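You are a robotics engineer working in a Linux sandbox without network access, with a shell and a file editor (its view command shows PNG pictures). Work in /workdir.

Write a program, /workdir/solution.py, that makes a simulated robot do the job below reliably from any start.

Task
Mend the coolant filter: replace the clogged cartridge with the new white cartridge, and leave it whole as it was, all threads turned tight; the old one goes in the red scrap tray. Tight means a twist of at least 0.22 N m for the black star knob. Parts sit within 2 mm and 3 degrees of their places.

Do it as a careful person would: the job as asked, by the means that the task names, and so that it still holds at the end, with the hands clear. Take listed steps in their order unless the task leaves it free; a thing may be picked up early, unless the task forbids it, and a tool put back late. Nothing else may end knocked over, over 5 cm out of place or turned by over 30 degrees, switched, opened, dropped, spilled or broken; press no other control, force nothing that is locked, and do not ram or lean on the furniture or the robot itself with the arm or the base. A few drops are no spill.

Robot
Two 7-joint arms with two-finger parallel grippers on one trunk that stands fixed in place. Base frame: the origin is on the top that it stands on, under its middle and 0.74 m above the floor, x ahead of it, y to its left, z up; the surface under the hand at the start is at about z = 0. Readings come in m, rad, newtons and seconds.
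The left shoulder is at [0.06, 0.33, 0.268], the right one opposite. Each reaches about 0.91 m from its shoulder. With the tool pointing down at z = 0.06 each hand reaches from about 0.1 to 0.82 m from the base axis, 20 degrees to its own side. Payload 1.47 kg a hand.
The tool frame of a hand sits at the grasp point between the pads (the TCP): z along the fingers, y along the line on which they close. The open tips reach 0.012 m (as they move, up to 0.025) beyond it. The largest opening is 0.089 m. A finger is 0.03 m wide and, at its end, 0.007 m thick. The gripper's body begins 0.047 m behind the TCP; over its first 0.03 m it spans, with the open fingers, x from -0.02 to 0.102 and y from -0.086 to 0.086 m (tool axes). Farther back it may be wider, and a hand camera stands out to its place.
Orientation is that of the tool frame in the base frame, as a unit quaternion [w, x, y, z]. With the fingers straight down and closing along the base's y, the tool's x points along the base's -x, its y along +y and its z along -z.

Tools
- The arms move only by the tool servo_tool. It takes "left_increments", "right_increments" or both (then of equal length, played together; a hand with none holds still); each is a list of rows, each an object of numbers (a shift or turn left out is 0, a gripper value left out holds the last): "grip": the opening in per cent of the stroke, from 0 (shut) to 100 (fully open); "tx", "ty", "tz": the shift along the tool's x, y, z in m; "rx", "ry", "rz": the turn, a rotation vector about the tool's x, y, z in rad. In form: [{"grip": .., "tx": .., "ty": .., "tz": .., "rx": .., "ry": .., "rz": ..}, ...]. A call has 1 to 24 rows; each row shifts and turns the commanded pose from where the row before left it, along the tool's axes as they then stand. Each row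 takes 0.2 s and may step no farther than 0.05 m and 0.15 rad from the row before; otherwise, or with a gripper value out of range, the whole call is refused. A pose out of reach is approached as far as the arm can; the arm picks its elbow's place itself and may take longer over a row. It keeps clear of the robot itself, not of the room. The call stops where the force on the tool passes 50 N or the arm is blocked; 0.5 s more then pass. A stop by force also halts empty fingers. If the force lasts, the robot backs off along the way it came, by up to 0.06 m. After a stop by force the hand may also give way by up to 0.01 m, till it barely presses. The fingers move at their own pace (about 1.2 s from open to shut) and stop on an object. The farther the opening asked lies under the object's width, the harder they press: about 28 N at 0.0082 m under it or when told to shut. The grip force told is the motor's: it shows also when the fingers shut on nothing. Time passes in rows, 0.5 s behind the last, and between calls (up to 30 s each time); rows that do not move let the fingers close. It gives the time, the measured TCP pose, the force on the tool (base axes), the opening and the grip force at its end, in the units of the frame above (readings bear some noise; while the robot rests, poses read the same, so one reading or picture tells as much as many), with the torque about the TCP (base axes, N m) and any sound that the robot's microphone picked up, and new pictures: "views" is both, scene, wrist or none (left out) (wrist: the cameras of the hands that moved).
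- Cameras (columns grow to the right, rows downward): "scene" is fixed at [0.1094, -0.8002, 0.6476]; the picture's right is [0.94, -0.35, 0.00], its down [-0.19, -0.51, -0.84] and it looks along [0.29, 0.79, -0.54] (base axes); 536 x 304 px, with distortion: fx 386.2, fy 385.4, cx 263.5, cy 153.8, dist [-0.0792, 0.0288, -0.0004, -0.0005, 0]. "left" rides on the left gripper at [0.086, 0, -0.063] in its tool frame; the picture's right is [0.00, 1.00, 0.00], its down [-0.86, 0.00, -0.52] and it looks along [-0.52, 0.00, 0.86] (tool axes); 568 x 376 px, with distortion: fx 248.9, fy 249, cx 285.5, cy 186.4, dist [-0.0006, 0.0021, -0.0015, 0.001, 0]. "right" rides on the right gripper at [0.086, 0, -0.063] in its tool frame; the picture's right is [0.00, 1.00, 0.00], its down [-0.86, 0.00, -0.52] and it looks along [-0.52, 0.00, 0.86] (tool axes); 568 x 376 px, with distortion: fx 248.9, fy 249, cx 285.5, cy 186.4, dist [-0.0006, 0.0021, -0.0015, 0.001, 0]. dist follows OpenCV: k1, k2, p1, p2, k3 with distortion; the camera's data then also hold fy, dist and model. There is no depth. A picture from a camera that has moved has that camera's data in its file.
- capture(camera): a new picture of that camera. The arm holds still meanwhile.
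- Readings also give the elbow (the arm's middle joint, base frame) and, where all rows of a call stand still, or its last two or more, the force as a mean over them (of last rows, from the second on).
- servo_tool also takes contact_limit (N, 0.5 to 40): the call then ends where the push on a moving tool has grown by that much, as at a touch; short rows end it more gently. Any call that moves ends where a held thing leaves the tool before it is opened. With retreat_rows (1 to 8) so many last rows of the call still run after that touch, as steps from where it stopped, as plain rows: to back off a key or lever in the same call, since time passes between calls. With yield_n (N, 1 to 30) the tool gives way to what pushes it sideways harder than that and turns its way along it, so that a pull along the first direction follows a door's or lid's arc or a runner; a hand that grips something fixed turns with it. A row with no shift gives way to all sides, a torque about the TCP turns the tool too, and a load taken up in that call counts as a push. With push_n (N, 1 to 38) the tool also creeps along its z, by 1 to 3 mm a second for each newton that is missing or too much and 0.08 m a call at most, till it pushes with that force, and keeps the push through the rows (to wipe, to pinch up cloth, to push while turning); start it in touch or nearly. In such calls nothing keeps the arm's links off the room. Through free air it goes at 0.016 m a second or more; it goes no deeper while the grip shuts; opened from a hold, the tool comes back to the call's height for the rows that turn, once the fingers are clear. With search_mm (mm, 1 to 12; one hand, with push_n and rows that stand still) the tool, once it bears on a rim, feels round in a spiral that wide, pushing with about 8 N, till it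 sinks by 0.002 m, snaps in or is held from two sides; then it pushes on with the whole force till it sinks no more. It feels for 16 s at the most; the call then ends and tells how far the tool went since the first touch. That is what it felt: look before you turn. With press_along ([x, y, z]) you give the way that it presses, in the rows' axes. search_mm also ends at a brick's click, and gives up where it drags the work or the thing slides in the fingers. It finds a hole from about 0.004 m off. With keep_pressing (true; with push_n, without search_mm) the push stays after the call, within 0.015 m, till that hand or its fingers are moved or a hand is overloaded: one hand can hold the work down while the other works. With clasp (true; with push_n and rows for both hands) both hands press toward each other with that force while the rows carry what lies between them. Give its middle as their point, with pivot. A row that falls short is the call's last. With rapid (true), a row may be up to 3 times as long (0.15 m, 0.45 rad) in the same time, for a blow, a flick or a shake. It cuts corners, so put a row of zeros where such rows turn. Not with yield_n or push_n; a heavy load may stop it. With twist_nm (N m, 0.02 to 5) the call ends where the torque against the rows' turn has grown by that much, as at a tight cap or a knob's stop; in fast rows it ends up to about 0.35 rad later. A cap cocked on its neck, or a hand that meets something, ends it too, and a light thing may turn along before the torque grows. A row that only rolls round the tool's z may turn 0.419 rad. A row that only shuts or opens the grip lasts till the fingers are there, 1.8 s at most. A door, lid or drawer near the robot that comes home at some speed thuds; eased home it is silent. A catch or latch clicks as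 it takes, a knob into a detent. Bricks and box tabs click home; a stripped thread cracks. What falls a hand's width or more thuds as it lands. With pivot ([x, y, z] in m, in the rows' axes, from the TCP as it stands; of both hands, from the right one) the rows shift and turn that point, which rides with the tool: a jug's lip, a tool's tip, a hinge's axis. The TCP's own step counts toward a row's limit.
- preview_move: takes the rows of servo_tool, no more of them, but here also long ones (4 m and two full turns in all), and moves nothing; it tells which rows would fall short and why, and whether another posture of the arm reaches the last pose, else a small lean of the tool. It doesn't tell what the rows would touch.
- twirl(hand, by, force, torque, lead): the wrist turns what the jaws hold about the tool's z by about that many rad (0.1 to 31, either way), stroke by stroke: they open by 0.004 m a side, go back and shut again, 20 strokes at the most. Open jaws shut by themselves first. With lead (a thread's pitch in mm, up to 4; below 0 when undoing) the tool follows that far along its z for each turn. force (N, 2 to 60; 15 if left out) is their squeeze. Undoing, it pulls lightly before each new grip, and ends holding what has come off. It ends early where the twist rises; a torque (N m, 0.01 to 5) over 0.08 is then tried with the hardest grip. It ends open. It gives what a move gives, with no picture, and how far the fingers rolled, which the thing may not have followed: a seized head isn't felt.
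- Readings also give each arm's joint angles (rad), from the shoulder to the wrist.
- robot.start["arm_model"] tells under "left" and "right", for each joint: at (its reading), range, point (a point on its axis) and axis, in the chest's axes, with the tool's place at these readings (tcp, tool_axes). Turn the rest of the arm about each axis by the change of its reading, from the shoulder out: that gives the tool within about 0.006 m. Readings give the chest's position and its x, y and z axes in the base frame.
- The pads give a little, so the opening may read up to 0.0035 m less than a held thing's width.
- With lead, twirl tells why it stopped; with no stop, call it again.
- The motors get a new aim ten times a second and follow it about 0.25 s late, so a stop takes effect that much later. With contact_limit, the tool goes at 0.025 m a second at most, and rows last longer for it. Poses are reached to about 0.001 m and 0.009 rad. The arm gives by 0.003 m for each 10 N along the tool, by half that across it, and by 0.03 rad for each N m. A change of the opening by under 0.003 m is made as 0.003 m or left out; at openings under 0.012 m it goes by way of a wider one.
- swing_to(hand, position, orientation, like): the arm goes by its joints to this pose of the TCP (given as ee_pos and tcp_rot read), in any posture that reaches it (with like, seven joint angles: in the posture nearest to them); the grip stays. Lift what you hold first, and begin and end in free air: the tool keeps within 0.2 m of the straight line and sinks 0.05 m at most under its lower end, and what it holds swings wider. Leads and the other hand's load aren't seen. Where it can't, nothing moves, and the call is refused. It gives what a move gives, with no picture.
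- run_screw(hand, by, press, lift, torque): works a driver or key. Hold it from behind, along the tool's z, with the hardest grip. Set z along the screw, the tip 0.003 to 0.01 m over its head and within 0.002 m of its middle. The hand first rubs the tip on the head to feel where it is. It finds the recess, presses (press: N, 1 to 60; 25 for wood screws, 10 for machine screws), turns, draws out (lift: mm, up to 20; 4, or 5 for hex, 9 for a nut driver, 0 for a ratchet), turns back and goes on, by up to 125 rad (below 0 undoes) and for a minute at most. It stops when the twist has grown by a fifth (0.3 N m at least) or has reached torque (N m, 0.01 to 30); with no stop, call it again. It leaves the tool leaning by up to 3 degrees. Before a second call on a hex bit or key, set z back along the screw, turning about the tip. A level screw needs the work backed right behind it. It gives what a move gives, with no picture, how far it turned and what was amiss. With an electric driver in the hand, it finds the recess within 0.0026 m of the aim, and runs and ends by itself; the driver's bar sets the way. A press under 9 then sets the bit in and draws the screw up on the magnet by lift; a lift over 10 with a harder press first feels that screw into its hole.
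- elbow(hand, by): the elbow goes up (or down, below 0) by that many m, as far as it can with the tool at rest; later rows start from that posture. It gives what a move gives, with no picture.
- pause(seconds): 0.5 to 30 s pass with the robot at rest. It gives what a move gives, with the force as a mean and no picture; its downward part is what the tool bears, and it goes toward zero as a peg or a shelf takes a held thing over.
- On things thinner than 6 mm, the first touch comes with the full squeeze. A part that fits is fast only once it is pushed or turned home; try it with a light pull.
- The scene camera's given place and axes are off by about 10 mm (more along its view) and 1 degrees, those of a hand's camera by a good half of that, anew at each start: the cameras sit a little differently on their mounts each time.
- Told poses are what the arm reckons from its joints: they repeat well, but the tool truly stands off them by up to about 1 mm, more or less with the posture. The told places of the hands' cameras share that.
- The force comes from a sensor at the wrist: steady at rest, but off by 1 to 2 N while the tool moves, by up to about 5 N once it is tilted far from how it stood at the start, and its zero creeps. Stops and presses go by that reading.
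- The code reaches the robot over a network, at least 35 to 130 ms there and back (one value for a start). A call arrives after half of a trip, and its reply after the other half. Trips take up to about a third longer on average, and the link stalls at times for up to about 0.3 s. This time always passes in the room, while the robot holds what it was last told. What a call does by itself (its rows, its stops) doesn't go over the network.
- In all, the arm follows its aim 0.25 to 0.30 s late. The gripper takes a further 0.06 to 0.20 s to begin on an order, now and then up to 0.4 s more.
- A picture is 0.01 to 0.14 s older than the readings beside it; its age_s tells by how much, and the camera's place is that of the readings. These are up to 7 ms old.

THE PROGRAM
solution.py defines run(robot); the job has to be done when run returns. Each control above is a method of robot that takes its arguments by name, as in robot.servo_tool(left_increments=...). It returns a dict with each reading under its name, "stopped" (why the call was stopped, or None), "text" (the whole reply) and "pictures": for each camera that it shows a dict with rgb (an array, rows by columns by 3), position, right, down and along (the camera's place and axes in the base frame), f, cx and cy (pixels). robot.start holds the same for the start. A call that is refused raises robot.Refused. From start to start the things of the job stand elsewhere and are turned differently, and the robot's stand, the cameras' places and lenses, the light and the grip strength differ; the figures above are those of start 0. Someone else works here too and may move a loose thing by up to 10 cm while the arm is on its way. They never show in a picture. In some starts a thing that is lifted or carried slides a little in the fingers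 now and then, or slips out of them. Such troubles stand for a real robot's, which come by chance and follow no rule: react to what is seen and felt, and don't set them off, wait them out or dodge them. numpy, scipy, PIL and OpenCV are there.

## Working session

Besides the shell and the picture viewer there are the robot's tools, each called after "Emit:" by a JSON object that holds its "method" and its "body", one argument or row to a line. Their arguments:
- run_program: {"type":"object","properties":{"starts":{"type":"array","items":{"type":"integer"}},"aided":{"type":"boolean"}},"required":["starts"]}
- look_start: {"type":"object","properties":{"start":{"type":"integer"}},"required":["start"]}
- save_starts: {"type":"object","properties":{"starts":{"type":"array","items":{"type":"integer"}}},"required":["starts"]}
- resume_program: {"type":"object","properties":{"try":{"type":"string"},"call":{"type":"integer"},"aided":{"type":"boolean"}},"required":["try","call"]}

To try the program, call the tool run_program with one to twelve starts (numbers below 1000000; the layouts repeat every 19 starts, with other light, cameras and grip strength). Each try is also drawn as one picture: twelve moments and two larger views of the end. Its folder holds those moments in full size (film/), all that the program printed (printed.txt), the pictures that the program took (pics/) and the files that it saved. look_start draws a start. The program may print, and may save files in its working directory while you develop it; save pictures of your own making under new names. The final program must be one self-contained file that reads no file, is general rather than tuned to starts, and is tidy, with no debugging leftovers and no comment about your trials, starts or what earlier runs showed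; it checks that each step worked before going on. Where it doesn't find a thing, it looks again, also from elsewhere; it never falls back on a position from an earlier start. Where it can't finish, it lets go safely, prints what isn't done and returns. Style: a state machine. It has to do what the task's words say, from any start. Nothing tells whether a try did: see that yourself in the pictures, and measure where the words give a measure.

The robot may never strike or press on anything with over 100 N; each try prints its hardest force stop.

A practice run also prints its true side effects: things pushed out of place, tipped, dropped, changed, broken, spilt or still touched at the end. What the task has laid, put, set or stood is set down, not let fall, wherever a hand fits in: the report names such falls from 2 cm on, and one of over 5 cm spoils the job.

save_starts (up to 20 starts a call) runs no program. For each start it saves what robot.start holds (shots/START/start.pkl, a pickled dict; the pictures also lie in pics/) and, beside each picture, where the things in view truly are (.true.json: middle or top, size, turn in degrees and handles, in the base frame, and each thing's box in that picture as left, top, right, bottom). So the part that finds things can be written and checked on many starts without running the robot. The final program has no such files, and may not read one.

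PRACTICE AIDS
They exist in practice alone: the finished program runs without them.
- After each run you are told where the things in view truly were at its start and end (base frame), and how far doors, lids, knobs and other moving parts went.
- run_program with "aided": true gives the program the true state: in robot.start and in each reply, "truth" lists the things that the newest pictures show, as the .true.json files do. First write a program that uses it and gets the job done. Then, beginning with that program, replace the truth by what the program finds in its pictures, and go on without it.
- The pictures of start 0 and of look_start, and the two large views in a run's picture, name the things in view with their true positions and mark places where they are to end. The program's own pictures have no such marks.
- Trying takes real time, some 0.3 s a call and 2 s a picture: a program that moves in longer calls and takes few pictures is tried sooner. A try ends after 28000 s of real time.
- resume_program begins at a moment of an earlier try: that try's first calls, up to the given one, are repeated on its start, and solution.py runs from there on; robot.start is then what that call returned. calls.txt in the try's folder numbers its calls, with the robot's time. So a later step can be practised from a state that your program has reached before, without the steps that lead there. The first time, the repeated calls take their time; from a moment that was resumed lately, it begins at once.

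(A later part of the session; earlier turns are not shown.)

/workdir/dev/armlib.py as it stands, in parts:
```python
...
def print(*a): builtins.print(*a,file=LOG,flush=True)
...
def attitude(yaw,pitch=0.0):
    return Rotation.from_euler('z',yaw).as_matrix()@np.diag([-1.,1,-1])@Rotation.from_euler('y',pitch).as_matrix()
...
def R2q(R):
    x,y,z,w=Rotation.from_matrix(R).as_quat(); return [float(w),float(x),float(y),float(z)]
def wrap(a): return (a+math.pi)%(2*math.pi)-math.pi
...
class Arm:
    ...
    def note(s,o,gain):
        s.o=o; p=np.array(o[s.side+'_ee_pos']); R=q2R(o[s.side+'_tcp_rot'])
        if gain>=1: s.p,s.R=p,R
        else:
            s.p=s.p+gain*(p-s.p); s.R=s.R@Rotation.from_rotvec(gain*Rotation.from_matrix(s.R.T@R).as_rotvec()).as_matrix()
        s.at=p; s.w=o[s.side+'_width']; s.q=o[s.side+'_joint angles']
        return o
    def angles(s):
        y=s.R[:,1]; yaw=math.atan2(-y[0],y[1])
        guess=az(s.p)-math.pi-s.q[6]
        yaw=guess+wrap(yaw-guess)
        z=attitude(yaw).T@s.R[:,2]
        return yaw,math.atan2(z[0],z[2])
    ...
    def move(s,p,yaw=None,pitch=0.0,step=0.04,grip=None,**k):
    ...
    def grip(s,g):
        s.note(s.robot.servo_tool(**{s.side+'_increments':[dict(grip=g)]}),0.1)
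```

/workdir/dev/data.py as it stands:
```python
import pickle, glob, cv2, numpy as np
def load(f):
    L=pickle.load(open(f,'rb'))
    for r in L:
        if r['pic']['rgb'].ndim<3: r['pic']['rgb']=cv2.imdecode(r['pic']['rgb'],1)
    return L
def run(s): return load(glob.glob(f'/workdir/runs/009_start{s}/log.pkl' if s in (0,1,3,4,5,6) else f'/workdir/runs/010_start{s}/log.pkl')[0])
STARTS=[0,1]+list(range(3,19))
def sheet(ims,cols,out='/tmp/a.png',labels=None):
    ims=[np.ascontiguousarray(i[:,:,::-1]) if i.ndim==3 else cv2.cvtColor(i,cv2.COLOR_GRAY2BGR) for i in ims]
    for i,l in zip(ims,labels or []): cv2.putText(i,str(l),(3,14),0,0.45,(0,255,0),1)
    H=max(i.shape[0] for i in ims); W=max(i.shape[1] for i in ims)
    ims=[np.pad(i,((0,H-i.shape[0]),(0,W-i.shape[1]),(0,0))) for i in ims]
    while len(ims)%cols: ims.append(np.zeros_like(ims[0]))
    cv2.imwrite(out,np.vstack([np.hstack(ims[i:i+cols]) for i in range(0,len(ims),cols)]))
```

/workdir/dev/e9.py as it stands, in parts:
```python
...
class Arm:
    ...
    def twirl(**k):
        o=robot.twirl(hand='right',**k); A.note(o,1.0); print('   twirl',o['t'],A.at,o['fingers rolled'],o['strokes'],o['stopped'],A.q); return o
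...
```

```bash
cd /workdir; cat runs/014_start7/full.txt | grep -v "touch$"
```

```text
(-2, 0) t 390.2 [ -1.8   0.3 164. ] [0.4, -0.4, 1.1] [0.05, 0.05, 0.0] 0.0 None stopped in row 5 (right hand): the force on the tool changed by as much as was asked; the commanded pose now l None
      true [0.34  0.031 0.012] tilt 0 yaw -90.0 in tool [-81.9 180.5 152.2]
  search t 407.4 [ -2.1   3.1 164.1] [-1.0, -1.2, 3.9] [0.01, 0.0, -0.01] 0.0 None None None
      true [0.34  0.031 0.012] tilt 0 yaw -90.0 in tool [-82.5 177.7 152.1]
(3, 0) t 411.1 [  3.    0.  164.3] [-0.1, -0.1, 1.0] [-0.03, 0.0, 0.0] 0.0 None stopped in row 5 (right hand): the force on the tool changed by as much as was asked; the commanded pose now l None
      true [0.34  0.031 0.012] tilt 0 yaw -90.0 in tool [-77.4 180.8 152.3]
  search t 428.4 [  0.9   1.3 164.2] [-0.5, -1.6, 4.2] [-0.1, -0.02, 0.0] 0.0 None None None
      true [0.34  0.031 0.012] tilt 0 yaw -90.0 in tool [-79.5 179.8 151.8]
(2, 2) t 431.8 [  2.1   2.4 164.3] [-0.4, 0.1, 0.8] [-0.05, -0.03, 0.0] 0.0 None stopped in row 5 (right hand): the force on the tool changed by as much as was asked; the commanded pose now l None
      true [0.34  0.031 0.012] tilt 0 yaw -90.0 in tool [-78.3 178.4 152.3]
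  search t 449.1 [ -1.3   4.1 164. ] [0.7, -2.5, 4.7] [-0.05, 0.0, -0.01] 0.0 None None None
      true [0.34  0.031 0.012] tilt 0 yaw -90.0 in tool [-80.2 178.  151.3]
(0, 0) t 452.6 [  0.7   0.7 164.1] [-0.4, 0.1, 0.7] [-0.04, -0.05, 0.0] 0.0 None stopped in row 5 (right hand): the force on the tool changed by as much as was asked; the commanded pose now l None
      true [0.34  0.031 0.012] tilt 0 yaw -90.0 in tool [-80.6 179.4 152.5]
  search t 469.9 [ -1.8   3.1 164.2] [-0.5, -0.8, 3.5] [-0.04, -0.01, -0.01] 0.0 None None None
      true [0.34  0.031 0.012] tilt 0 yaw -90.0 in tool [-82.5 177.1 152.7]
(2.5, 0) t 473.4 [  2.7   0.6 164.1] [-0.5, -0.1, 0.8] [-0.05, -0.03, 0.01] 0.0 None stopped in row 5 (right hand): the force on the tool changed by as much as was asked; the commanded pose now l None
      true [0.34  0.031 0.012] tilt 0 yaw -90.0 in tool [-77.7 181.2 151. ]
twirl t 475.6 [  2.7   0.6 164.1] [-0.3, 0.2, 0.2] [-0.05, -0.03, 0.01] 0.0 0.0 the jaws are shut, and hold nothing None
      true [0.34  0.031 0.012] tilt 0 yaw -90.0 in tool [-77.4 180.9 151.5]
twirl t 477.8 [  2.7   0.6 164.1] [-0.4, 0.1, 0.0] [-0.03, -0.04, 0.01] 0.0 0.0 the jaws are shut, and hold nothing None
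      true [0.34  0.031 0.012] tilt 0 yaw -90.0 in tool [-77.4 180.9 151.5]
twirl t 479.9 [  2.7   0.6 164.1] [0.0, 0.2, 0.0] [-0.05, 0.0, 0.01] 0.0 0.0 the jaws are shut, and hold nothing None
      true [0.34  0.031 0.012] tilt 0 yaw -90.0 in tool [-77.4 180.9 151.5]
grip t 483.4 [  0.7   0.2 164.2] [1.4, -0.3, 3.4] [0.0, -0.09, 0.0] 0.0 None None None
      true [0.34  0.031 0.012] tilt 0 yaw -90.0 in tool [-77.2 180.5 153.6]
turn 0 t 484.7 [ 6.000e-01 -1.000e-01  1.642e+02] [0.1, 1.7, 3.3] [-0.01, -0.04, 0.0] 0.0 None None None
      true [0.34  0.031 0.012] tilt 0 yaw -90.0 in tool [-70.5 183.  154.3]
turn 1 t 485.9 [5.000e-01 1.000e-01 1.642e+02] [0.8, -0.5, 3.9] [-0.01, 0.0, 0.01] 0.0 None None None
      true [0.34  0.031 0.012] tilt 0 yaw -90.0 in tool [-63.1 186.6 153. ]
turn 2 t 487.2 [3.000e-01 1.000e-01 1.642e+02] [0.5, -1.0, 3.8] [-0.03, -0.06, 0.0] 0.0 None None None
      true [0.34  0.031 0.012] tilt 0 yaw -90.0 in tool [-56.3 188.8 153.1]
turn 3 t 488.4 [  0.2   0.2 164.1] [0.3, 1.4, 3.5] [0.01, -0.04, -0.01] 0.0 None None None
      true [0.34  0.031 0.012] tilt 0 yaw -90.0 in tool [-48.6 190.8 153.1]
turn 4 t 489.7 [3.000e-01 1.000e-01 1.641e+02] [-2.0, 1.3, 4.6] [-0.01, 0.02, 0.0] 0.0 None None None
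      true [0.34  0.031 0.012] tilt 0 yaw -90.0 in tool [-42.5 192.3 153.1]
turn 5 t 490.9 [3.000e-01 1.000e-01 1.641e+02] [-1.9, 1.5, 5.2] [0.02, 0.06, 0.01] 0.0 None None None
      true [0.34  0.031 0.012] tilt 0 yaw -90.0 in tool [-33.3 194.5 152.6]
turn 6 t 492.2 [2.000e-01 1.000e-01 1.641e+02] [0.8, -0.6, 4.3] [-0.05, -0.03, -0.01] 0.0 None None None
      true [0.34  0.031 0.012] tilt 0 yaw -90.0 in tool [-25.9 195.5 152.7]
turn 7 t 493.5 [  0.3   0.2 164.1] [-2.1, -0.9, 5.4] [-0.06, -0.08, 0.01] 0.0 None None None
      true [0.34  0.031 0.012] tilt 0 yaw -90.0 in tool [-17.9 196.4 152.6]
turn 8 t 494.8 [1.000e-01 2.000e-01 1.641e+02] [0.6, -1.2, 4.4] [-0.01, -0.09, 0.0] 0.0 None None None
      true [0.34  0.031 0.012] tilt 0 yaw -90.0 in tool [-10.6 196.9 152.7]
turn 9 t 496.1 [  0.2   0.3 164.1] [-1.7, -1.2, 5.6] [0.0, -0.02, 0.02] 0.0 None None None
      true [0.34  0.031 0.012] tilt 0 yaw -90.0 in tool [ -2.8 196.9 153. ]
turn 10 t 497.3 [1.000e-01 1.000e-01 1.641e+02] [-1.5, -1.0, 5.6] [-0.05, 0.03, 0.0] 0.0 None None None
      true [0.34  0.031 0.012] tilt 0 yaw -90.0 in tool [  4.5 197.3 152.6]
turn 11 t 498.6 [2.000e-01 1.000e-01 1.641e+02] [-1.5, -1.4, 5.4] [-0.05, 0.0, 0.0] 0.0 None None None
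      true [0.34  0.031 0.012] tilt 0 yaw -90.0 in tool [ 13.2 197.2 152.2]
turn 12 t 499.8 [2.000e-01 1.000e-01 1.641e+02] [-1.8, -1.6, 5.9] [0.02, -0.03, 0.0] 0.0 None None None
      true [0.34  0.031 0.012] tilt 0 yaw -90.0 in tool [ 20.4 196.3 152.6]
turn 13 t 501.1 [  0.2   0.  164.1] [-2.0, -1.0, 5.4] [-0.05, -0.04, 0.01] 0.0 None None None
      true [0.34  0.031 0.012] tilt 0 yaw -90.0 in tool [ 29.  195.3 152.5]
turn 14 t 502.3 [  0.2   0.  164.1] [-1.5, -1.4, 5.7] [-0.04, -0.01, 0.0] 0.0 None None None
      true [0.34  0.031 0.012] tilt 0 yaw -90.0 in tool [ 36.8 194.  152.5]
turn 15 t 503.5 [  0.2   0.  164.1] [-1.1, -1.8, 5.4] [0.01, 0.0, 0.0] 0.0 None None None
      true [0.34  0.031 0.012] tilt 0 yaw -90.0 in tool [ 45.3 192.5 152.1]
done
```

```bash
cd /workdir; python3 - <<'EOF'
head=open('dev/armlib.py').read()
body='''
def run(robot):
    L=Arm(robot,'left'); A=Arm(robot,'right'); K='black star knob'
    L.move([0.3,0.55,0.40],L.angles()[0]+wrap(1.3-L.angles()[0]))
    A.note(robot.swing_to(hand='right',position=[0.27,-0.1,0.38],orientation=R2q(attitude(0)),like=[0.85,-0.5,0,2.0,0,1.5,-2.3]),1.0)
    rod=[np.array(t['centre'])*[1,1,0] for t in robot.capture(camera='right')['truth'] if t['name']==K][0]
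    def truth():
        o=robot.capture(camera='right')
        for t in o['truth']:
            if t['name']==K: c=np.array(t['centre']); return ('true',((c-rod)*1e3).round().tolist(),'tilt',t['tilt'],'yaw',t['yaw'],'in tool',(A.R.T@(c-A.at)*1e3).round(1).tolist())
    def st(tag,o): A.note(o,1.0); print(tag,'t',o['t'],((A.at-rod)*1e3).round(1),'yaw %.0f'%math.degrees(A.angles()[0]),o['right_force'],o['right_wrist_torque'],o['right_width'],o.get('fingers rolled'),str(o['stopped'])[:90],o.get('sound'),*truth())
    A.move(rod+[0,0,.22],0.0,grip=62); A.move(rod+[0,0,.162],-1.0,step=.015); A.grip(0); st('grip',robot.pause(seconds=0.5))
    for i in range(8): st('undo %d'%i,robot.servo_tool(right_increments=[dict(rz=-0.03),{},{}]))
    for i in range(6):
        o=robot.twirl(hand='right',by=-31,lead=-1.25); st('twirl',o)
        if o['stopped']: break
    A.move([A.p[0],A.p[1],.19]); A.move(rod+[0,0,.19],0.0)
    for d,ls in (((-2,0),1),((3,0),1),((2,2),1),((0,0),1),((2.5,0),0)):
        p=rod+[d[0]/1e3,d[1]/1e3,.178]; A.move([A.p[0],A.p[1],.178],0.0,step=.01); A.move(p,0.0,step=.01)
        A.move([p[0],p[1],.16],0.0,step=.004,contact_limit=3); st(str(d),A.o)
        if ls: st('  search',robot.servo_tool(right_increments=[{}]*3,push_n=4,search_mm=3))
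    st('twirl',robot.twirl(hand='right',by=4,lead=1.25,torque=0.3))
    st('twirl',robot.twirl(hand='right',by=6,lead=1.25,torque=0.3))
    for i in range(3):
        o=robot.twirl(hand='right',by=31,lead=1.25,torque=0.12); st('twirl',o)
        if o['stopped']: break
    A.move(A.p+[0,0,.03]); A.move(A.p,0.0); A.move([rod[0],rod[1],.162],0.0); A.grip(0); st('grip',robot.pause(seconds=0.5))
    for i in range(20):
        st('turn %d'%i,robot.servo_tool(right_increments=[dict(rz=0.04),{},{}]))
        if abs(A.o['right_wrist_torque'][2])>0.9: break
    print(A.o['text'])
    print('done')
'''
open('solution.py','w').write(head+body)
EOF
```

```text
(no output)
```

Emit:
{"method": "run_program", "body": {
  "starts": [7,12],
  "aided": true
}}

```text
start 7: the program ran to its end; ended at 516 s after 114 calls; force stops 0; side effects: cf knob is still touched; picture: runs/015_start7/film.png
truly, at the start (base frame, m): white cartridge middle [0.24, -0.295, 0.032], turned 111.0 degrees; blue filter housing middle [0.26, -0.15, 0.087], turned -90.0 degrees; black star knob middle [0.26, -0.15, 0.143], turned -90.0 degrees; scrap top [0.148, 0.119, 0.004], turned -96.0 degrees; leaflet middle [0.535, -0.171, 0.133], turned -110.0 degrees
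truly, at the end (base frame, m): white cartridge middle [0.24, -0.295, 0.032], turned 111.0 degrees; blue filter housing middle [0.26, -0.15, 0.087], turned -90.0 degrees; black star knob middle [0.26, -0.15, 0.142], turned 119.0 degrees; scrap top [0.148, 0.119, 0.004], turned -96.0 degrees; leaflet middle [0.535, -0.171, 0.133], turned -110.0 degrees; red scrap tray middle [0.148, 0.119, 0.018], turned -96.0 degrees

start 12: the program ran to its end; ended at 478 s after 115 calls; force stops 0; side effects: cf knob is still touched; picture: runs/015_start12/film.png
truly, at the start (base frame, m): white cartridge middle [0.339, -0.105, 0.032], turned -2.0 degrees; blue filter housing middle [0.26, 0.0, 0.087], turned -90.0 degrees; black star knob middle [0.26, 0.0, 0.143], turned -90.0 degrees; scrap top [0.323, 0.259, 0.004], turned -57.0 degrees; leaflet middle [0.56, -0.019, 0.133], turned -85.0 degrees; red scrap tray middle [0.323, 0.259, 0.018], turned -57.0 degrees
truly, at the end (base frame, m): white cartridge middle [0.339, -0.105, 0.032], turned -2.0 degrees; blue filter housing middle [0.26, 0.0, 0.087], turned -90.0 degrees; black star knob middle [0.26, 0.0, 0.142], turned -158.0 degrees; scrap top [0.323, 0.259, 0.004], turned -57.0 degrees; leaflet middle [0.56, -0.019, 0.133], turned -85.0 degrees; red scrap tray middle [0.323, 0.259, 0.018], turned -57.0 degrees
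```

```bash
cd /workdir; cat runs/015_start7/full.txt | grep -v "touch$" | cut -c1-260; cat runs/015_start12/full.txt | grep -v "touch$" | grep -v "^undo" | head -42 | cut -c1-230
```

```text
grip t 15.9 [ -0.3   0.9 162.5] yaw -57 [6.6, 5.0, 0.0] [-0.19, 0.37, 0.04] 0.0336 None None None true [0.0, 0.0, 143.0] tilt 0 yaw -90.0 in tool [-0.9, -0.3, 19.5]
undo 0 t 17.2 [ -0.3   0.8 162.5] yaw -56 [7.6, 3.4, 0.0] [-0.1, 0.02, -0.09] 0.0336 None None None true [0.0, 0.0, 143.0] tilt 0 yaw -89.0 in tool [-0.8, -0.3, 19.5]
undo 1 t 18.4 [ -0.3   0.8 162.5] yaw -54 [6.1, 0.8, 0.1] [0.06, -0.26, -0.06] 0.0336 None None None true [0.0, 0.0, 143.0] tilt 0 yaw -87.0 in tool [-0.9, -0.3, 19.5]
undo 2 t 19.7 [ -0.3   0.8 162.4] yaw -52 [4.5, 1.1, -0.2] [-0.03, 0.11, -0.03] 0.0336 None None None true [0.0, 0.0, 143.0] tilt 0 yaw -86.0 in tool [-0.9, -0.4, 19.4]
undo 3 t 20.9 [ -0.3   0.7 162.4] yaw -51 [9.1, 3.5, 0.1] [-0.18, 0.19, -0.02] 0.0336 None None None true [0.0, 0.0, 143.0] tilt 0 yaw -84.0 in tool [-0.8, -0.3, 19.4]
undo 4 t 22.2 [ -0.4   0.7 162.4] yaw -49 [9.3, 3.8, 0.1] [-0.18, 0.09, -0.02] 0.0336 None None None true [0.0, 0.0, 143.0] tilt 0 yaw -82.0 in tool [-0.9, -0.3, 19.4]
undo 5 t 23.4 [ -0.4   0.7 162.3] yaw -47 [5.4, 0.4, 0.0] [0.07, -0.26, 0.04] 0.0336 None None None true [0.0, 0.0, 143.0] tilt 0 yaw -81.0 in tool [-0.8, -0.3, 19.3]
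undo 6 t 24.7 [ -0.4   0.7 162.2] yaw -45 [4.0, -0.2, 1.3] [0.11, -0.31, 0.03] 0.0336 None None None true [0.0, 0.0, 143.0] tilt 0 yaw -79.0 in tool [-0.8, -0.4, 19.2]
undo 7 t 25.9 [ -0.4   0.7 162.2] yaw -44 [5.2, 4.0, 0.3] [-0.33, 0.15, -0.01] 0.0336 None None None true [0.0, 0.0, 143.0] tilt 0 yaw -78.0 in tool [-0.9, -0.3, 19.2]
twirl t 92.4 [  0.2  -1.  164.7] yaw 77 [-0.1, 0.2, -0.2] [-0.04, -0.01, 0.01] 0.0505 -14.661 None None true [0.0, 0.0, 145.0] tilt 0 yaw 41.0 in tool [-1.1, 0.6, 19.7]
twirl t 155.8 [  0.4   0.2 167.3] yaw 77 [0.3, -0.2, 0.1] [0.03, 0.04, 0.0] 0.0505 -12.566 None None true [0.0, 0.0, 148.0] tilt 0 yaw 41.0 in tool [0.3, 0.6, 19.3]
twirl t 215.9 [  0.7  -0.6 174.6] yaw 77 [-0.1, -0.2, 0.0] [0.02, -0.02, 0.01] 0.0331 -12.566 it has come off its thread and is still held None true [0.0, 0.0, 155.0] tilt 1 yaw 42.0 in tool [-0.4, 0.8, 19.6]
(-2, 0) t 222.7 [ -0.4   0.  169.7] yaw 0 [6.3, -0.3, -1.7] [-0.03, -0.15, 0.02] 0.0331 None stopped in row 4 (right hand): the force on the tool changed by as much as was asked; the  None true [0.0, 0.0, 150.0] tilt 0 yaw -36.0 in tool [-0.3, -0.0, 19.7]
  search t 239.9 [ -1.1   0.  170.2] yaw 3 [0.8, -5.9, 6.4] [-0.24, 0.02, -0.01] 0.0336 None None None true [0.0, 0.0, 150.0] tilt 2 yaw -30.0 in tool [-1.2, 0.1, 20.2]
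(3, 0) t 242.8 [  3.    2.4 171. ] yaw -0 [0.4, 0.0, 1.0] [-0.02, 0.11, 0.01] 0.0336 None stopped in row 4 (right hand): the force on the tool changed by as much as was asked; the  None true [4.0, 3.0, 151.0] tilt 2 yaw -34.0 in tool [-1.0, 0.5, 20.0]
  search t 260.1 [ -0.7  -0.2 169.4] yaw 0 [6.3, -2.8, 2.0] [0.05, 0.11, -0.03] 0.0331 None None None true [0.0, 0.0, 150.0] tilt 0 yaw -35.0 in tool [-0.6, -0.1, 19.4]
(2, 2) t 263.1 [  1.    2.7 170.2] yaw 0 [-0.2, -0.4, 1.0] [0.01, 0.0, 0.0] 0.0331 None stopped in row 4 (right hand): the force on the tool changed by as much as was asked; the  None true [2.0, 3.0, 151.0] tilt 1 yaw -35.0 in tool [-1.0, 0.4, 19.2]
  search t 280.3 [ -0.4  -1.  169.5] yaw -0 [-0.8, 3.0, 2.6] [0.04, 0.05, 0.01] 0.0331 None None None true [0.0, 0.0, 150.0] tilt 2 yaw -35.0 in tool [-0.6, 0.7, 19.5]
(0, 0) t 283.4 [ -0.5  -0.2 169.3] yaw 0 [-0.9, -0.4, 1.9] [-0.06, 0.02, 0.01] 0.0331 None stopped in row 4 (right hand): the force on the tool changed by as much as was asked; the  None true [0.0, 0.0, 150.0] tilt 0 yaw -35.0 in tool [-0.6, 0.2, 19.3]
  search t 300.7 [ -0.6  -0.8 169.3] yaw -4 [-0.8, 5.0, 2.9] [0.06, 0.1, 0.01] 0.0331 None None None true [0.0, -1.0, 150.0] tilt 1 yaw -39.0 in tool [-0.4, -0.6, 19.3]
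(2.5, 0) t 303.7 [  3.5  -1.5 169.6] yaw 0 [0.1, -0.2, 1.1] [-0.03, 0.02, 0.01] 0.0331 None stopped in row 4 (right hand): the force on the tool changed by as much as was asked; the  None true [4.0, -1.0, 151.0] tilt 1 yaw -35.0 in tool [-0.6, 0.5, 18.6]
twirl t 312.6 [  2.    1.1 171. ] yaw -229 [0.1, -0.5, 0.8] [0.08, 0.0, 0.0] 0.0505 3.997 None None true [0.0, 0.0, 150.0] tilt 0 yaw 94.0 in tool [-0.4, 2.2, 21.0]
twirl t 342.3 [  0.2   0.4 170.3] yaw -214 [0.0, 0.0, 0.6] [0.01, 0.0, 0.0] 0.0505 6.004 None None true [0.0, 0.0, 149.0] tilt 0 yaw 110.0 in tool [0.1, 0.2, 21.3]
twirl t 410.3 [ -0.8  -0.6 165.6] yaw -344 [0.4, 0.0, 0.6] [-0.01, 0.05, 0.0] 0.0505 17.977 None None true [0.0, 0.0, 145.0] tilt 0 yaw 159.0 in tool [-1.3, 0.3, 20.6]
twirl t 480.6 [  0.6   0.2 162.4] yaw -178 [-0.7, 0.1, -0.1] [-0.01, -0.1, 0.0] 0.0505 12.619 the twist at the wrist rose to the torque asked for None true [0.0, 0.0, 143.0] tilt 0 yaw 144.0 in tool [-0.3, 0.2, 19.4]
grip t 490.0 [-2.000e-01 -1.000e-01  1.624e+02] yaw -0 [-0.5, 1.9, 0.4] [0.01, -0.05, 0.0] 0.0331 None None None true [0.0, 0.0, 143.0] tilt 0 yaw 144.0 in tool [-0.2, 0.2, 19.4]
turn 0 t 491.3 [-2.000e-01 -1.000e-01  1.624e+02] yaw -2 [0.3, 3.7, 0.0] [-0.18, -0.22, 0.22] 0.0331 None None None true [0.0, 0.0, 143.0] tilt 0 yaw 143.0 in tool [-0.2, 0.1, 19.4]
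turn 1 t 492.5 [ -0.3   0.  162.2] yaw -4 [2.1, 1.4, 0.1] [-0.37, 0.03, 0.03] 0.0331 None None None true [0.0, 0.0, 142.0] tilt 0 yaw 140.0 in tool [-0.3, 0.1, 20.2]
turn 2 t 493.8 [ -0.3   0.  162. ] yaw -7 [0.7, -1.0, 0.6] [-0.11, 0.22, -0.03] 0.0331 None None None true [0.0, 0.0, 142.0] tilt 0 yaw 138.0 in tool [-0.3, 0.0, 20.0]
turn 3 t 495.0 [ -0.3   0.  161.9] yaw -9 [1.8, 4.3, -0.2] [-0.33, -0.13, 0.3] 0.0331 None None None true [0.0, 0.0, 142.0] tilt 0 yaw 136.0 in tool [-0.3, 0.0, 19.9]
turn 4 t 496.3 [ -0.3   0.2 161.7] yaw -11 [-1.4, -3.2, 0.7] [0.24, -0.01, -0.01] 0.0331 None None None true [0.0, 0.0, 142.0] tilt 0 yaw 134.0 in tool [-0.3, -0.1, 19.7]
turn 5 t 497.5 [ -0.3   0.2 161.6] yaw -13 [-0.9, 1.6, 0.5] [0.25, -0.36, 0.3] 0.0336 None None None true [0.0, 0.0, 142.0] tilt 0 yaw 132.0 in tool [-0.3, -0.1, 19.6]
turn 6 t 498.8 [ -0.3   0.2 161.6] yaw -16 [4.4, 4.7, -0.7] [-0.4, 0.06, 0.37] 0.0336 None None None true [0.0, 0.0, 142.0] tilt 0 yaw 130.0 in tool [-0.3, -0.1, 19.6]
turn 7 t 500.0 [ -0.3   0.3 161.6] yaw -18 [3.1, 4.6, -0.4] [-0.23, -0.1, 0.43] 0.0336 None None None true [0.0, 0.0, 142.0] tilt 0 yaw 129.0 in tool [-0.3, -0.2, 19.6]
turn 8 t 501.3 [ -0.2   0.3 161.6] yaw -20 [-2.6, -2.1, 0.2] [0.49, -0.34, 0.3] 0.0336 None None None true [0.0, 0.0, 142.0] tilt 0 yaw 127.0 in tool [-0.2, -0.2, 19.6]
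turn 9 t 502.5 [ -0.2   0.3 161.6] yaw -22 [4.0, 4.0, -0.7] [-0.23, -0.08, 0.47] 0.0336 None None None true [0.0, 0.0, 142.0] tilt 0 yaw 125.0 in tool [-0.2, -0.2, 19.6]
turn 10 t 503.8 [-1.000e-01  3.000e-01  1.616e+02] yaw -24 [-2.3, -1.4, 0.0] [0.26, -0.31, 0.36] 0.0336 None None None true [0.0, 0.0, 142.0] tilt 0 yaw 123.0 in tool [-0.1, -0.2, 19.6]
turn 11 t 505.1 [-1.000e-01  4.000e-01  1.617e+02] yaw -27 [-2.0, -2.0, 0.4] [0.2, -0.14, 0.33] 0.0339 None None None true [0.0, 0.0, 142.0] tilt 0 yaw 121.0 in tool [-0.2, -0.4, 19.7]
turn 12 t 506.4 [ -0.2   0.4 161.7] yaw -29 [-1.7, -0.6, -0.1] [0.27, -0.33, 0.41] 0.0339 None None None true [0.0, 0.0, 142.0] tilt 0 yaw 121.0 in tool [-0.3, -0.3, 19.7]
turn 13 t 507.7 [ -0.2   0.4 161.7] yaw -31 [-2.0, 2.4, -0.2] [0.21, -0.27, 0.46] 0.0345 None None None true [0.0, 0.0, 142.0] tilt 0 yaw 120.0 in tool [-0.3, -0.2, 19.7]
turn 14 t 509.0 [ -0.2   0.5 161.7] yaw -34 [0.6, 0.5, 0.0] [-0.27, 0.2, 0.32] 0.0345 None None None true [0.0, 0.0, 142.0] tilt 0 yaw 120.0 in tool [-0.5, -0.3, 19.7]
turn 15 t 510.2 [  0.    0.3 161.7] yaw -36 [1.3, 4.4, 0.2] [-0.25, 0.23, 0.26] 0.0345 None None None true [0.0, 0.0, 142.0] tilt 0 yaw 120.0 in tool [-0.2, -0.3, 19.7]
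turn 16 t 511.5 [  0.    0.5 161.7] yaw -38 [-1.9, 3.0, 0.1] [0.31, -0.19, 0.33] 0.0348 None None None true [0.0, 0.0, 142.0] tilt 0 yaw 119.0 in tool [-0.3, -0.4, 19.7]
turn 17 t 512.7 [3.000e-01 1.000e-01 1.616e+02] yaw -41 [-1.6, 0.9, 1.3] [0.14, -0.03, 0.28] 0.0348 None None None true [0.0, 0.0, 142.0] tilt 0 yaw 119.0 in tool [0.1, -0.3, 19.6]
turn 18 t 514.8 [  0.2   0.2 161.7] yaw -43 [2.4, 3.7, 0.0] [-0.3, 0.21, 0.12] 0.0348 None None None true [0.0, 0.0, 142.0] tilt 0 yaw 119.0 in tool [-0.0, -0.3, 19.7]
turn 19 t 516.0 [  0.    0.4 161.8] yaw -45 [-1.8, -1.1, 0.1] [0.2, -0.16, 0.32] 0.0348 None None None true [0.0, 0.0, 142.0] tilt 0 yaw 119.0 in tool [-0.3, -0.3, 19.8]
t: 516.0
left_ee_pos: [0.3001, 0.5501, 0.3997]
left_tcp_rot: [-0.001, -0.605, 0.797, 0.0]
left_force: [0.8, -0.4, 0.0]
left_mean force: [0.75, -0.27, -0.19]
left_wrist_torque: [0.04, 0.13, 0.0]
left_width: 0.0887
left_gripper_force: 0.0
left_joint angles: [0.119, -0.611, -0.557, 1.986, -0.311, 1.689, -2.234]
left_elbow: [-0.0669, 0.373, 0.5339]
right_ee_pos: [0.26, -0.1496, 0.1618]
right_tcp_rot: [0.0, 0.385, 0.923, 0.0]
right_force: [-1.8, -1.1, 0.1]
right_mean force: [-0.22, 0.67, 0.05]
right_wrist_torque: [0.2, -0.16, 0.32]
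right_width: 0.0348
right_gripper_force: 27.8
right_joint angles: [0.887, -0.654, -0.154, 2.803, -0.112, 0.99, -1.525]
right_elbow: [-0.0201, -0.441, 0.5319]
right joints allow a turn about the tool's z of: [5.585, -2.443]
chest position: [0.0002, 0.0, 0.2679]
chest axes: [[1.0, 0.0, 0.0], [0.0, 1.0, 0.0], [0.0, 0.0, 1.0]]
done
grip t 11.4 [  0.3  -0.2 162.2] yaw -57 [-1.4, -1.0, 0.8] [-0.01, 0.05, 0.03] 0.0336 None None None true [0.0, 0.0, 143.0] tilt 0 yaw -90.0 in tool [0.3, -0.1, 19.2]
twirl t 86.3 [ -1.    0.2 165. ] yaw 36 [0.2, -0.2, -0.2] [0.03, 0.03, 0.01] 0.0504 -13.963 None None true [0.0, 0.0, 145.0] tilt 0 yaw 2.0 in tool [-0.4, -0.8, 20.0]
twirl t 150.1 [  0.5   0.3 167.5] yaw 37 [0.5, 0.0, -0.3] [0.01, 0.06, 0.0] 0.0504 -12.566 None None true [0.0, 0.0, 148.0] tilt 0 yaw 1.0 in tool [0.6, 0.0, 19.5]
twirl t 210.4 [ -0.3   0.3 175.2] yaw 37 [0.2, 0.4, -0.3] [-0.05, 0.02, 0.0] 0.0331 -12.566 it has come off its thread and is still held None true [0.0, 0.0, 155.0] tilt 0 yaw 2.0 in tool [-0.3, -0.4, 20.2]
(-2, 0) t 216.3 [-3.000e-01  1.000e-01  1.703e+02] yaw -0 [3.6, 1.2, -1.4] [-0.03, 0.02, 0.01] 0.0331 None stopped in row 4 (right hand): the force on the tool changed by as much as was asked; the  None true [0.0, 0.0, 150.0] tilt
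  search t 228.2 [-1.000e-01 -1.200e+00  1.705e+02] yaw -0 [-0.1, 0.4, 0.7] [0.01, 0.03, 0.0] 0.0331 None stopped in row 3 (right hand): it sank and bears again, or is held from two sides; the com None true [0.0, 0.0, 150.0] tilt 
(3, 0) t 231.5 [3.600e+00 1.000e-01 1.707e+02] yaw 0 [0.3, -0.1, 0.6] [-0.01, 0.06, 0.01] 0.0331 None stopped in row 4 (right hand): the force on the tool changed by as much as was asked; the  None true [4.0, 0.0, 151.0] tilt 0 ya
  search t 246.1 [-1.000e-01  8.000e-01  1.701e+02] yaw 0 [0.3, -0.7, 0.7] [0.05, 0.06, 0.01] 0.0331 None stopped in row 3 (right hand): it sank and bears again, or is held from two sides; the com None true [0.0, 1.0, 150.0] tilt 
(2, 2) t 249.3 [  1.9   1.9 170.6] yaw -0 [-0.1, -0.2, 0.6] [0.03, 0.03, -0.01] 0.0331 None stopped in row 4 (right hand): the force on the tool changed by as much as was asked; the  None true [2.0, 2.0, 151.0] tilt 1 yaw -35.0 in
  search t 255.0 [ -0.4   0.  169.5] yaw -0 [0.3, 0.0, 0.8] [0.06, 0.03, 0.02] 0.0331 None stopped in row 3 (right hand): it sank and bears again, or is held from two sides; the com None true [0.0, 0.0, 150.0] tilt 0 yaw -35.0 in 
(0, 0) t 258.4 [-2.000e-01  1.000e-01  1.699e+02] yaw 0 [-0.1, -0.1, 0.8] [0.01, 0.0, 0.02] 0.0331 None stopped in row 4 (right hand): the force on the tool changed by as much as was asked; the  None true [0.0, 0.0, 150.0] tilt 0 
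  search t 266.1 [  0.2   0.3 169.9] yaw -1 [0.3, -0.2, 0.5] [0.0, 0.05, 0.0] 0.0331 None stopped in row 3 (right hand): it sank and bears again, or is held from two sides; the com None true [0.0, 0.0, 150.0] tilt 0 yaw -36.0 in t
(2.5, 0) t 269.4 [  2.4   0.2 170.3] yaw 0 [-0.1, -0.8, 0.8] [0.07, 0.03, 0.01] 0.0331 None stopped in row 4 (right hand): the force on the tool changed by as much as was asked; the  None true [3.0, 0.0, 151.0] tilt 0 yaw -35.0 in
twirl t 278.4 [  1.5  -0.5 169.1] yaw -229 [0.4, 0.3, 0.0] [-0.04, 0.05, 0.0] 0.0504 3.997 None None true [0.0, 0.0, 150.0] tilt 0 yaw 96.0 in tool [-1.4, 0.9, 19.1]
twirl t 308.4 [-1.000e-01  4.000e-01  1.684e+02] yaw -213 [0.7, -0.2, 0.0] [0.03, 0.1, 0.0] 0.0492 6.004 None None true [0.0, 0.0, 148.0] tilt 0 yaw 112.0 in tool [0.2, 0.1, 20.4]
twirl t 377.1 [0.000e+00 1.000e-01 1.648e+02] yaw -314 [0.6, -0.5, 0.0] [0.06, 0.09, 0.0] 0.0504 17.453 None None true [0.0, 0.0, 145.0] tilt 0 yaw -170.0 in tool [0.0, -0.1, 19.8]
twirl t 438.8 [  0.2   0.2 162.3] yaw -220 [0.1, -0.2, -0.2] [0.03, 0.01, 0.0] 0.0496 11.659 the twist at the wrist rose to the torque asked for None true [0.0, 0.0, 143.0] tilt 0 yaw -136.0 in tool [0.1, 0.2, 19.3]
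grip t 450.4 [-3.000e-01  1.000e-01  1.619e+02] yaw -0 [0.2, 2.2, 0.2] [0.07, 0.02, 0.01] 0.0343 None None None true [0.0, 0.0, 143.0] tilt 0 yaw -136.0 in tool [-0.3, -0.1, 18.9]
turn 0 t 451.8 [ -0.3   0.2 161.9] yaw -2 [0.0, 0.2, 0.6] [0.05, -0.05, 0.14] 0.0343 None None None true [0.0, 0.0, 143.0] tilt 0 yaw -138.0 in tool [-0.3, -0.2, 18.9]
turn 1 t 453.1 [ -0.3   0.2 161.9] yaw -4 [0.0, 0.0, 0.4] [0.04, 0.0, 0.17] 0.0343 None None None true [0.0, 0.0, 142.0] tilt 0 yaw -140.0 in tool [-0.3, -0.1, 19.9]
turn 2 t 454.5 [ -0.3   0.2 161.9] yaw -7 [0.5, 0.1, 0.9] [-0.01, 0.12, 0.15] 0.0343 None None None true [0.0, 0.0, 142.0] tilt 0 yaw -143.0 in tool [-0.3, -0.1, 19.9]
turn 3 t 455.8 [ -0.3   0.2 161.9] yaw -9 [0.4, -0.3, 0.2] [0.05, -0.03, 0.21] 0.0343 None None None true [0.0, 0.0, 142.0] tilt 0 yaw -145.0 in tool [-0.3, -0.1, 19.9]
turn 4 t 457.2 [ -0.3   0.3 161.9] yaw -11 [0.3, -0.4, 0.4] [0.03, -0.03, 0.25] 0.0343 None None None true [0.0, 0.0, 142.0] tilt 0 yaw -147.0 in tool [-0.3, -0.2, 19.9]
turn 5 t 458.5 [ -0.3   0.3 161.8] yaw -13 [2.3, 2.8, -0.1] [-0.3, 0.18, 0.29] 0.0343 None None None true [0.0, 0.0, 142.0] tilt 0 yaw -149.0 in tool [-0.4, -0.1, 19.8]
turn 6 t 459.9 [ -0.3   0.3 161.7] yaw -15 [1.9, 2.3, 0.2] [0.12, -0.09, 0.35] 0.0343 None None None true [0.0, 0.0, 142.0] tilt 0 yaw -151.0 in tool [-0.4, -0.1, 19.7]
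turn 7 t 461.2 [ -0.3   0.3 161.6] yaw -18 [2.3, 2.2, 0.5] [0.0, 0.04, 0.42] 0.0343 None None None true [0.0, 0.0, 142.0] tilt 0 yaw -153.0 in tool [-0.4, -0.1, 19.6]
turn 8 t 462.6 [ -0.3   0.3 161.5] yaw -20 [1.6, 2.0, 0.0] [-0.32, 0.18, 0.32] 0.0343 None None None true [0.0, 0.0, 142.0] tilt 0 yaw -155.0 in tool [-0.4, -0.1, 19.5]
turn 9 t 463.9 [ -0.4   0.4 161.5] yaw -22 [-0.4, -0.6, 1.2] [-0.27, 0.2, 0.36] 0.0343 None None None true [0.0, 0.0, 142.0] tilt 0 yaw -156.0 in tool [-0.5, -0.2, 19.5]
turn 10 t 465.3 [ -0.7   0.5 161.5] yaw -24 [-2.0, 1.5, 0.4] [-0.2, 0.16, 0.39] 0.0348 None None None true [0.0, 0.0, 142.0] tilt 0 yaw -157.0 in tool [-0.9, -0.1, 19.5]
turn 11 t 466.6 [-1.000e-01  2.000e-01  1.615e+02] yaw -27 [1.0, 5.0, 0.1] [0.02, 0.11, 0.43] 0.0348 None None None true [0.0, 0.0, 142.0] tilt 0 yaw -157.0 in tool [-0.2, -0.2, 19.5]
turn 12 t 468.0 [1.000e-01 2.000e-01 1.615e+02] yaw -29 [-0.7, -0.9, 0.2] [0.34, -0.16, 0.26] 0.0348 None None None true [0.0, 0.0, 142.0] tilt 0 yaw -157.0 in tool [-0.0, -0.2, 19.5]
turn 13 t 469.3 [-1.000e-01  3.000e-01  1.615e+02] yaw -32 [0.5, 2.4, 0.2] [-0.05, 0.13, 0.32] 0.0348 None None None true [0.0, 0.0, 142.0] tilt 0 yaw -158.0 in tool [-0.3, -0.2, 19.5]
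turn 14 t 470.7 [  0.    0.2 161.5] yaw -34 [-0.4, -2.6, 1.0] [0.27, -0.11, 0.17] 0.0348 None None None true [0.0, 0.0, 142.0] tilt 0 yaw -158.0 in tool [-0.1, -0.2, 19.5]
turn 15 t 472.2 [ -0.2   0.4 161.6] yaw -36 [0.5, 2.7, 0.3] [-0.19, 0.15, 0.22] 0.0348 None None None true [0.0, 0.0, 142.0] tilt 0 yaw -158.0 in tool [-0.4, -0.2, 19.6]
turn 16 t 473.5 [-1.000e-01  3.000e-01  1.616e+02] yaw -39 [1.5, 3.3, 0.2] [0.3, -0.07, 0.17] 0.0348 None None None true [0.0, 0.0, 142.0] tilt 0 yaw -158.0 in tool [-0.3, -0.3, 19.6]
turn 17 t 474.9 [  0.    0.3 161.6] yaw -41 [1.8, 2.0, 0.2] [0.19, -0.06, 0.19] 0.0343 None None None true [0.0, 0.0, 142.0] tilt 0 yaw -158.0 in tool [-0.2, -0.2, 19.6]
turn 18 t 476.2 [ -0.2   0.5 161.6] yaw -43 [0.0, 0.9, 0.9] [0.17, 0.0, 0.18] 0.0343 None None None true [0.0, 0.0, 142.0] tilt 0 yaw -158.0 in tool [-0.5, -0.3, 19.6]
turn 19 t 477.6 [ -0.2   0.4 161.6] yaw -46 [1.0, 3.1, -0.1] [0.2, -0.05, 0.1] 0.034 None None None true [0.0, 0.0, 142.0] tilt 0 yaw -158.0 in tool [-0.4, -0.2, 19.6]
t: 477.6
left_ee_pos: [0.2996, 0.5498, 0.3995]
left_tcp_rot: [0.001, -0.604, 0.797, -0.002]
left_force: [0.2, -0.1, -0.3]
```

```bash
cd /workdir; ls runs/015_start7/film | head -20; cd dev; python3 - <<'EOF'
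from data import *
import glob
fs=sorted(glob.glob('/workdir/runs/010_start7/film/*'))
ims=[cv2.imread(f)[:,:,::-1] for f in fs]
print([(f.split('/')[-1],i.shape) for f,i in zip(fs,ims)])
sheet([ims[i] for i in (1,3,7,10)],2)
EOF
```

```text
00_0s.png
01_9s.png
02_21s.png
03_26s.png
04_156s.png
05_216s.png
06_260s.png
07_280s.png
08_342s.png
09_410s.png
10_506s.png
11_516s.png
[('00_0s.png', (400, 640, 3)), ('01_17s.png', (400, 640, 3)), ('02_30s.png', (400, 640, 3)), ('03_100s.png', (400, 640, 3)), ('04_223s.png', (400, 640, 3)), ('05_250s.png', (400, 640, 3)), ('06_278s.png', (400, 640, 3)), ('07_309s.png', (400, 640, 3)), ('08_347s.png', (400, 640, 3)), ('09_385s.png', (400, 640, 3)), ('10_524s.png', (400, 640, 3)), ('11_554s.png', (400, 640, 3))]
```

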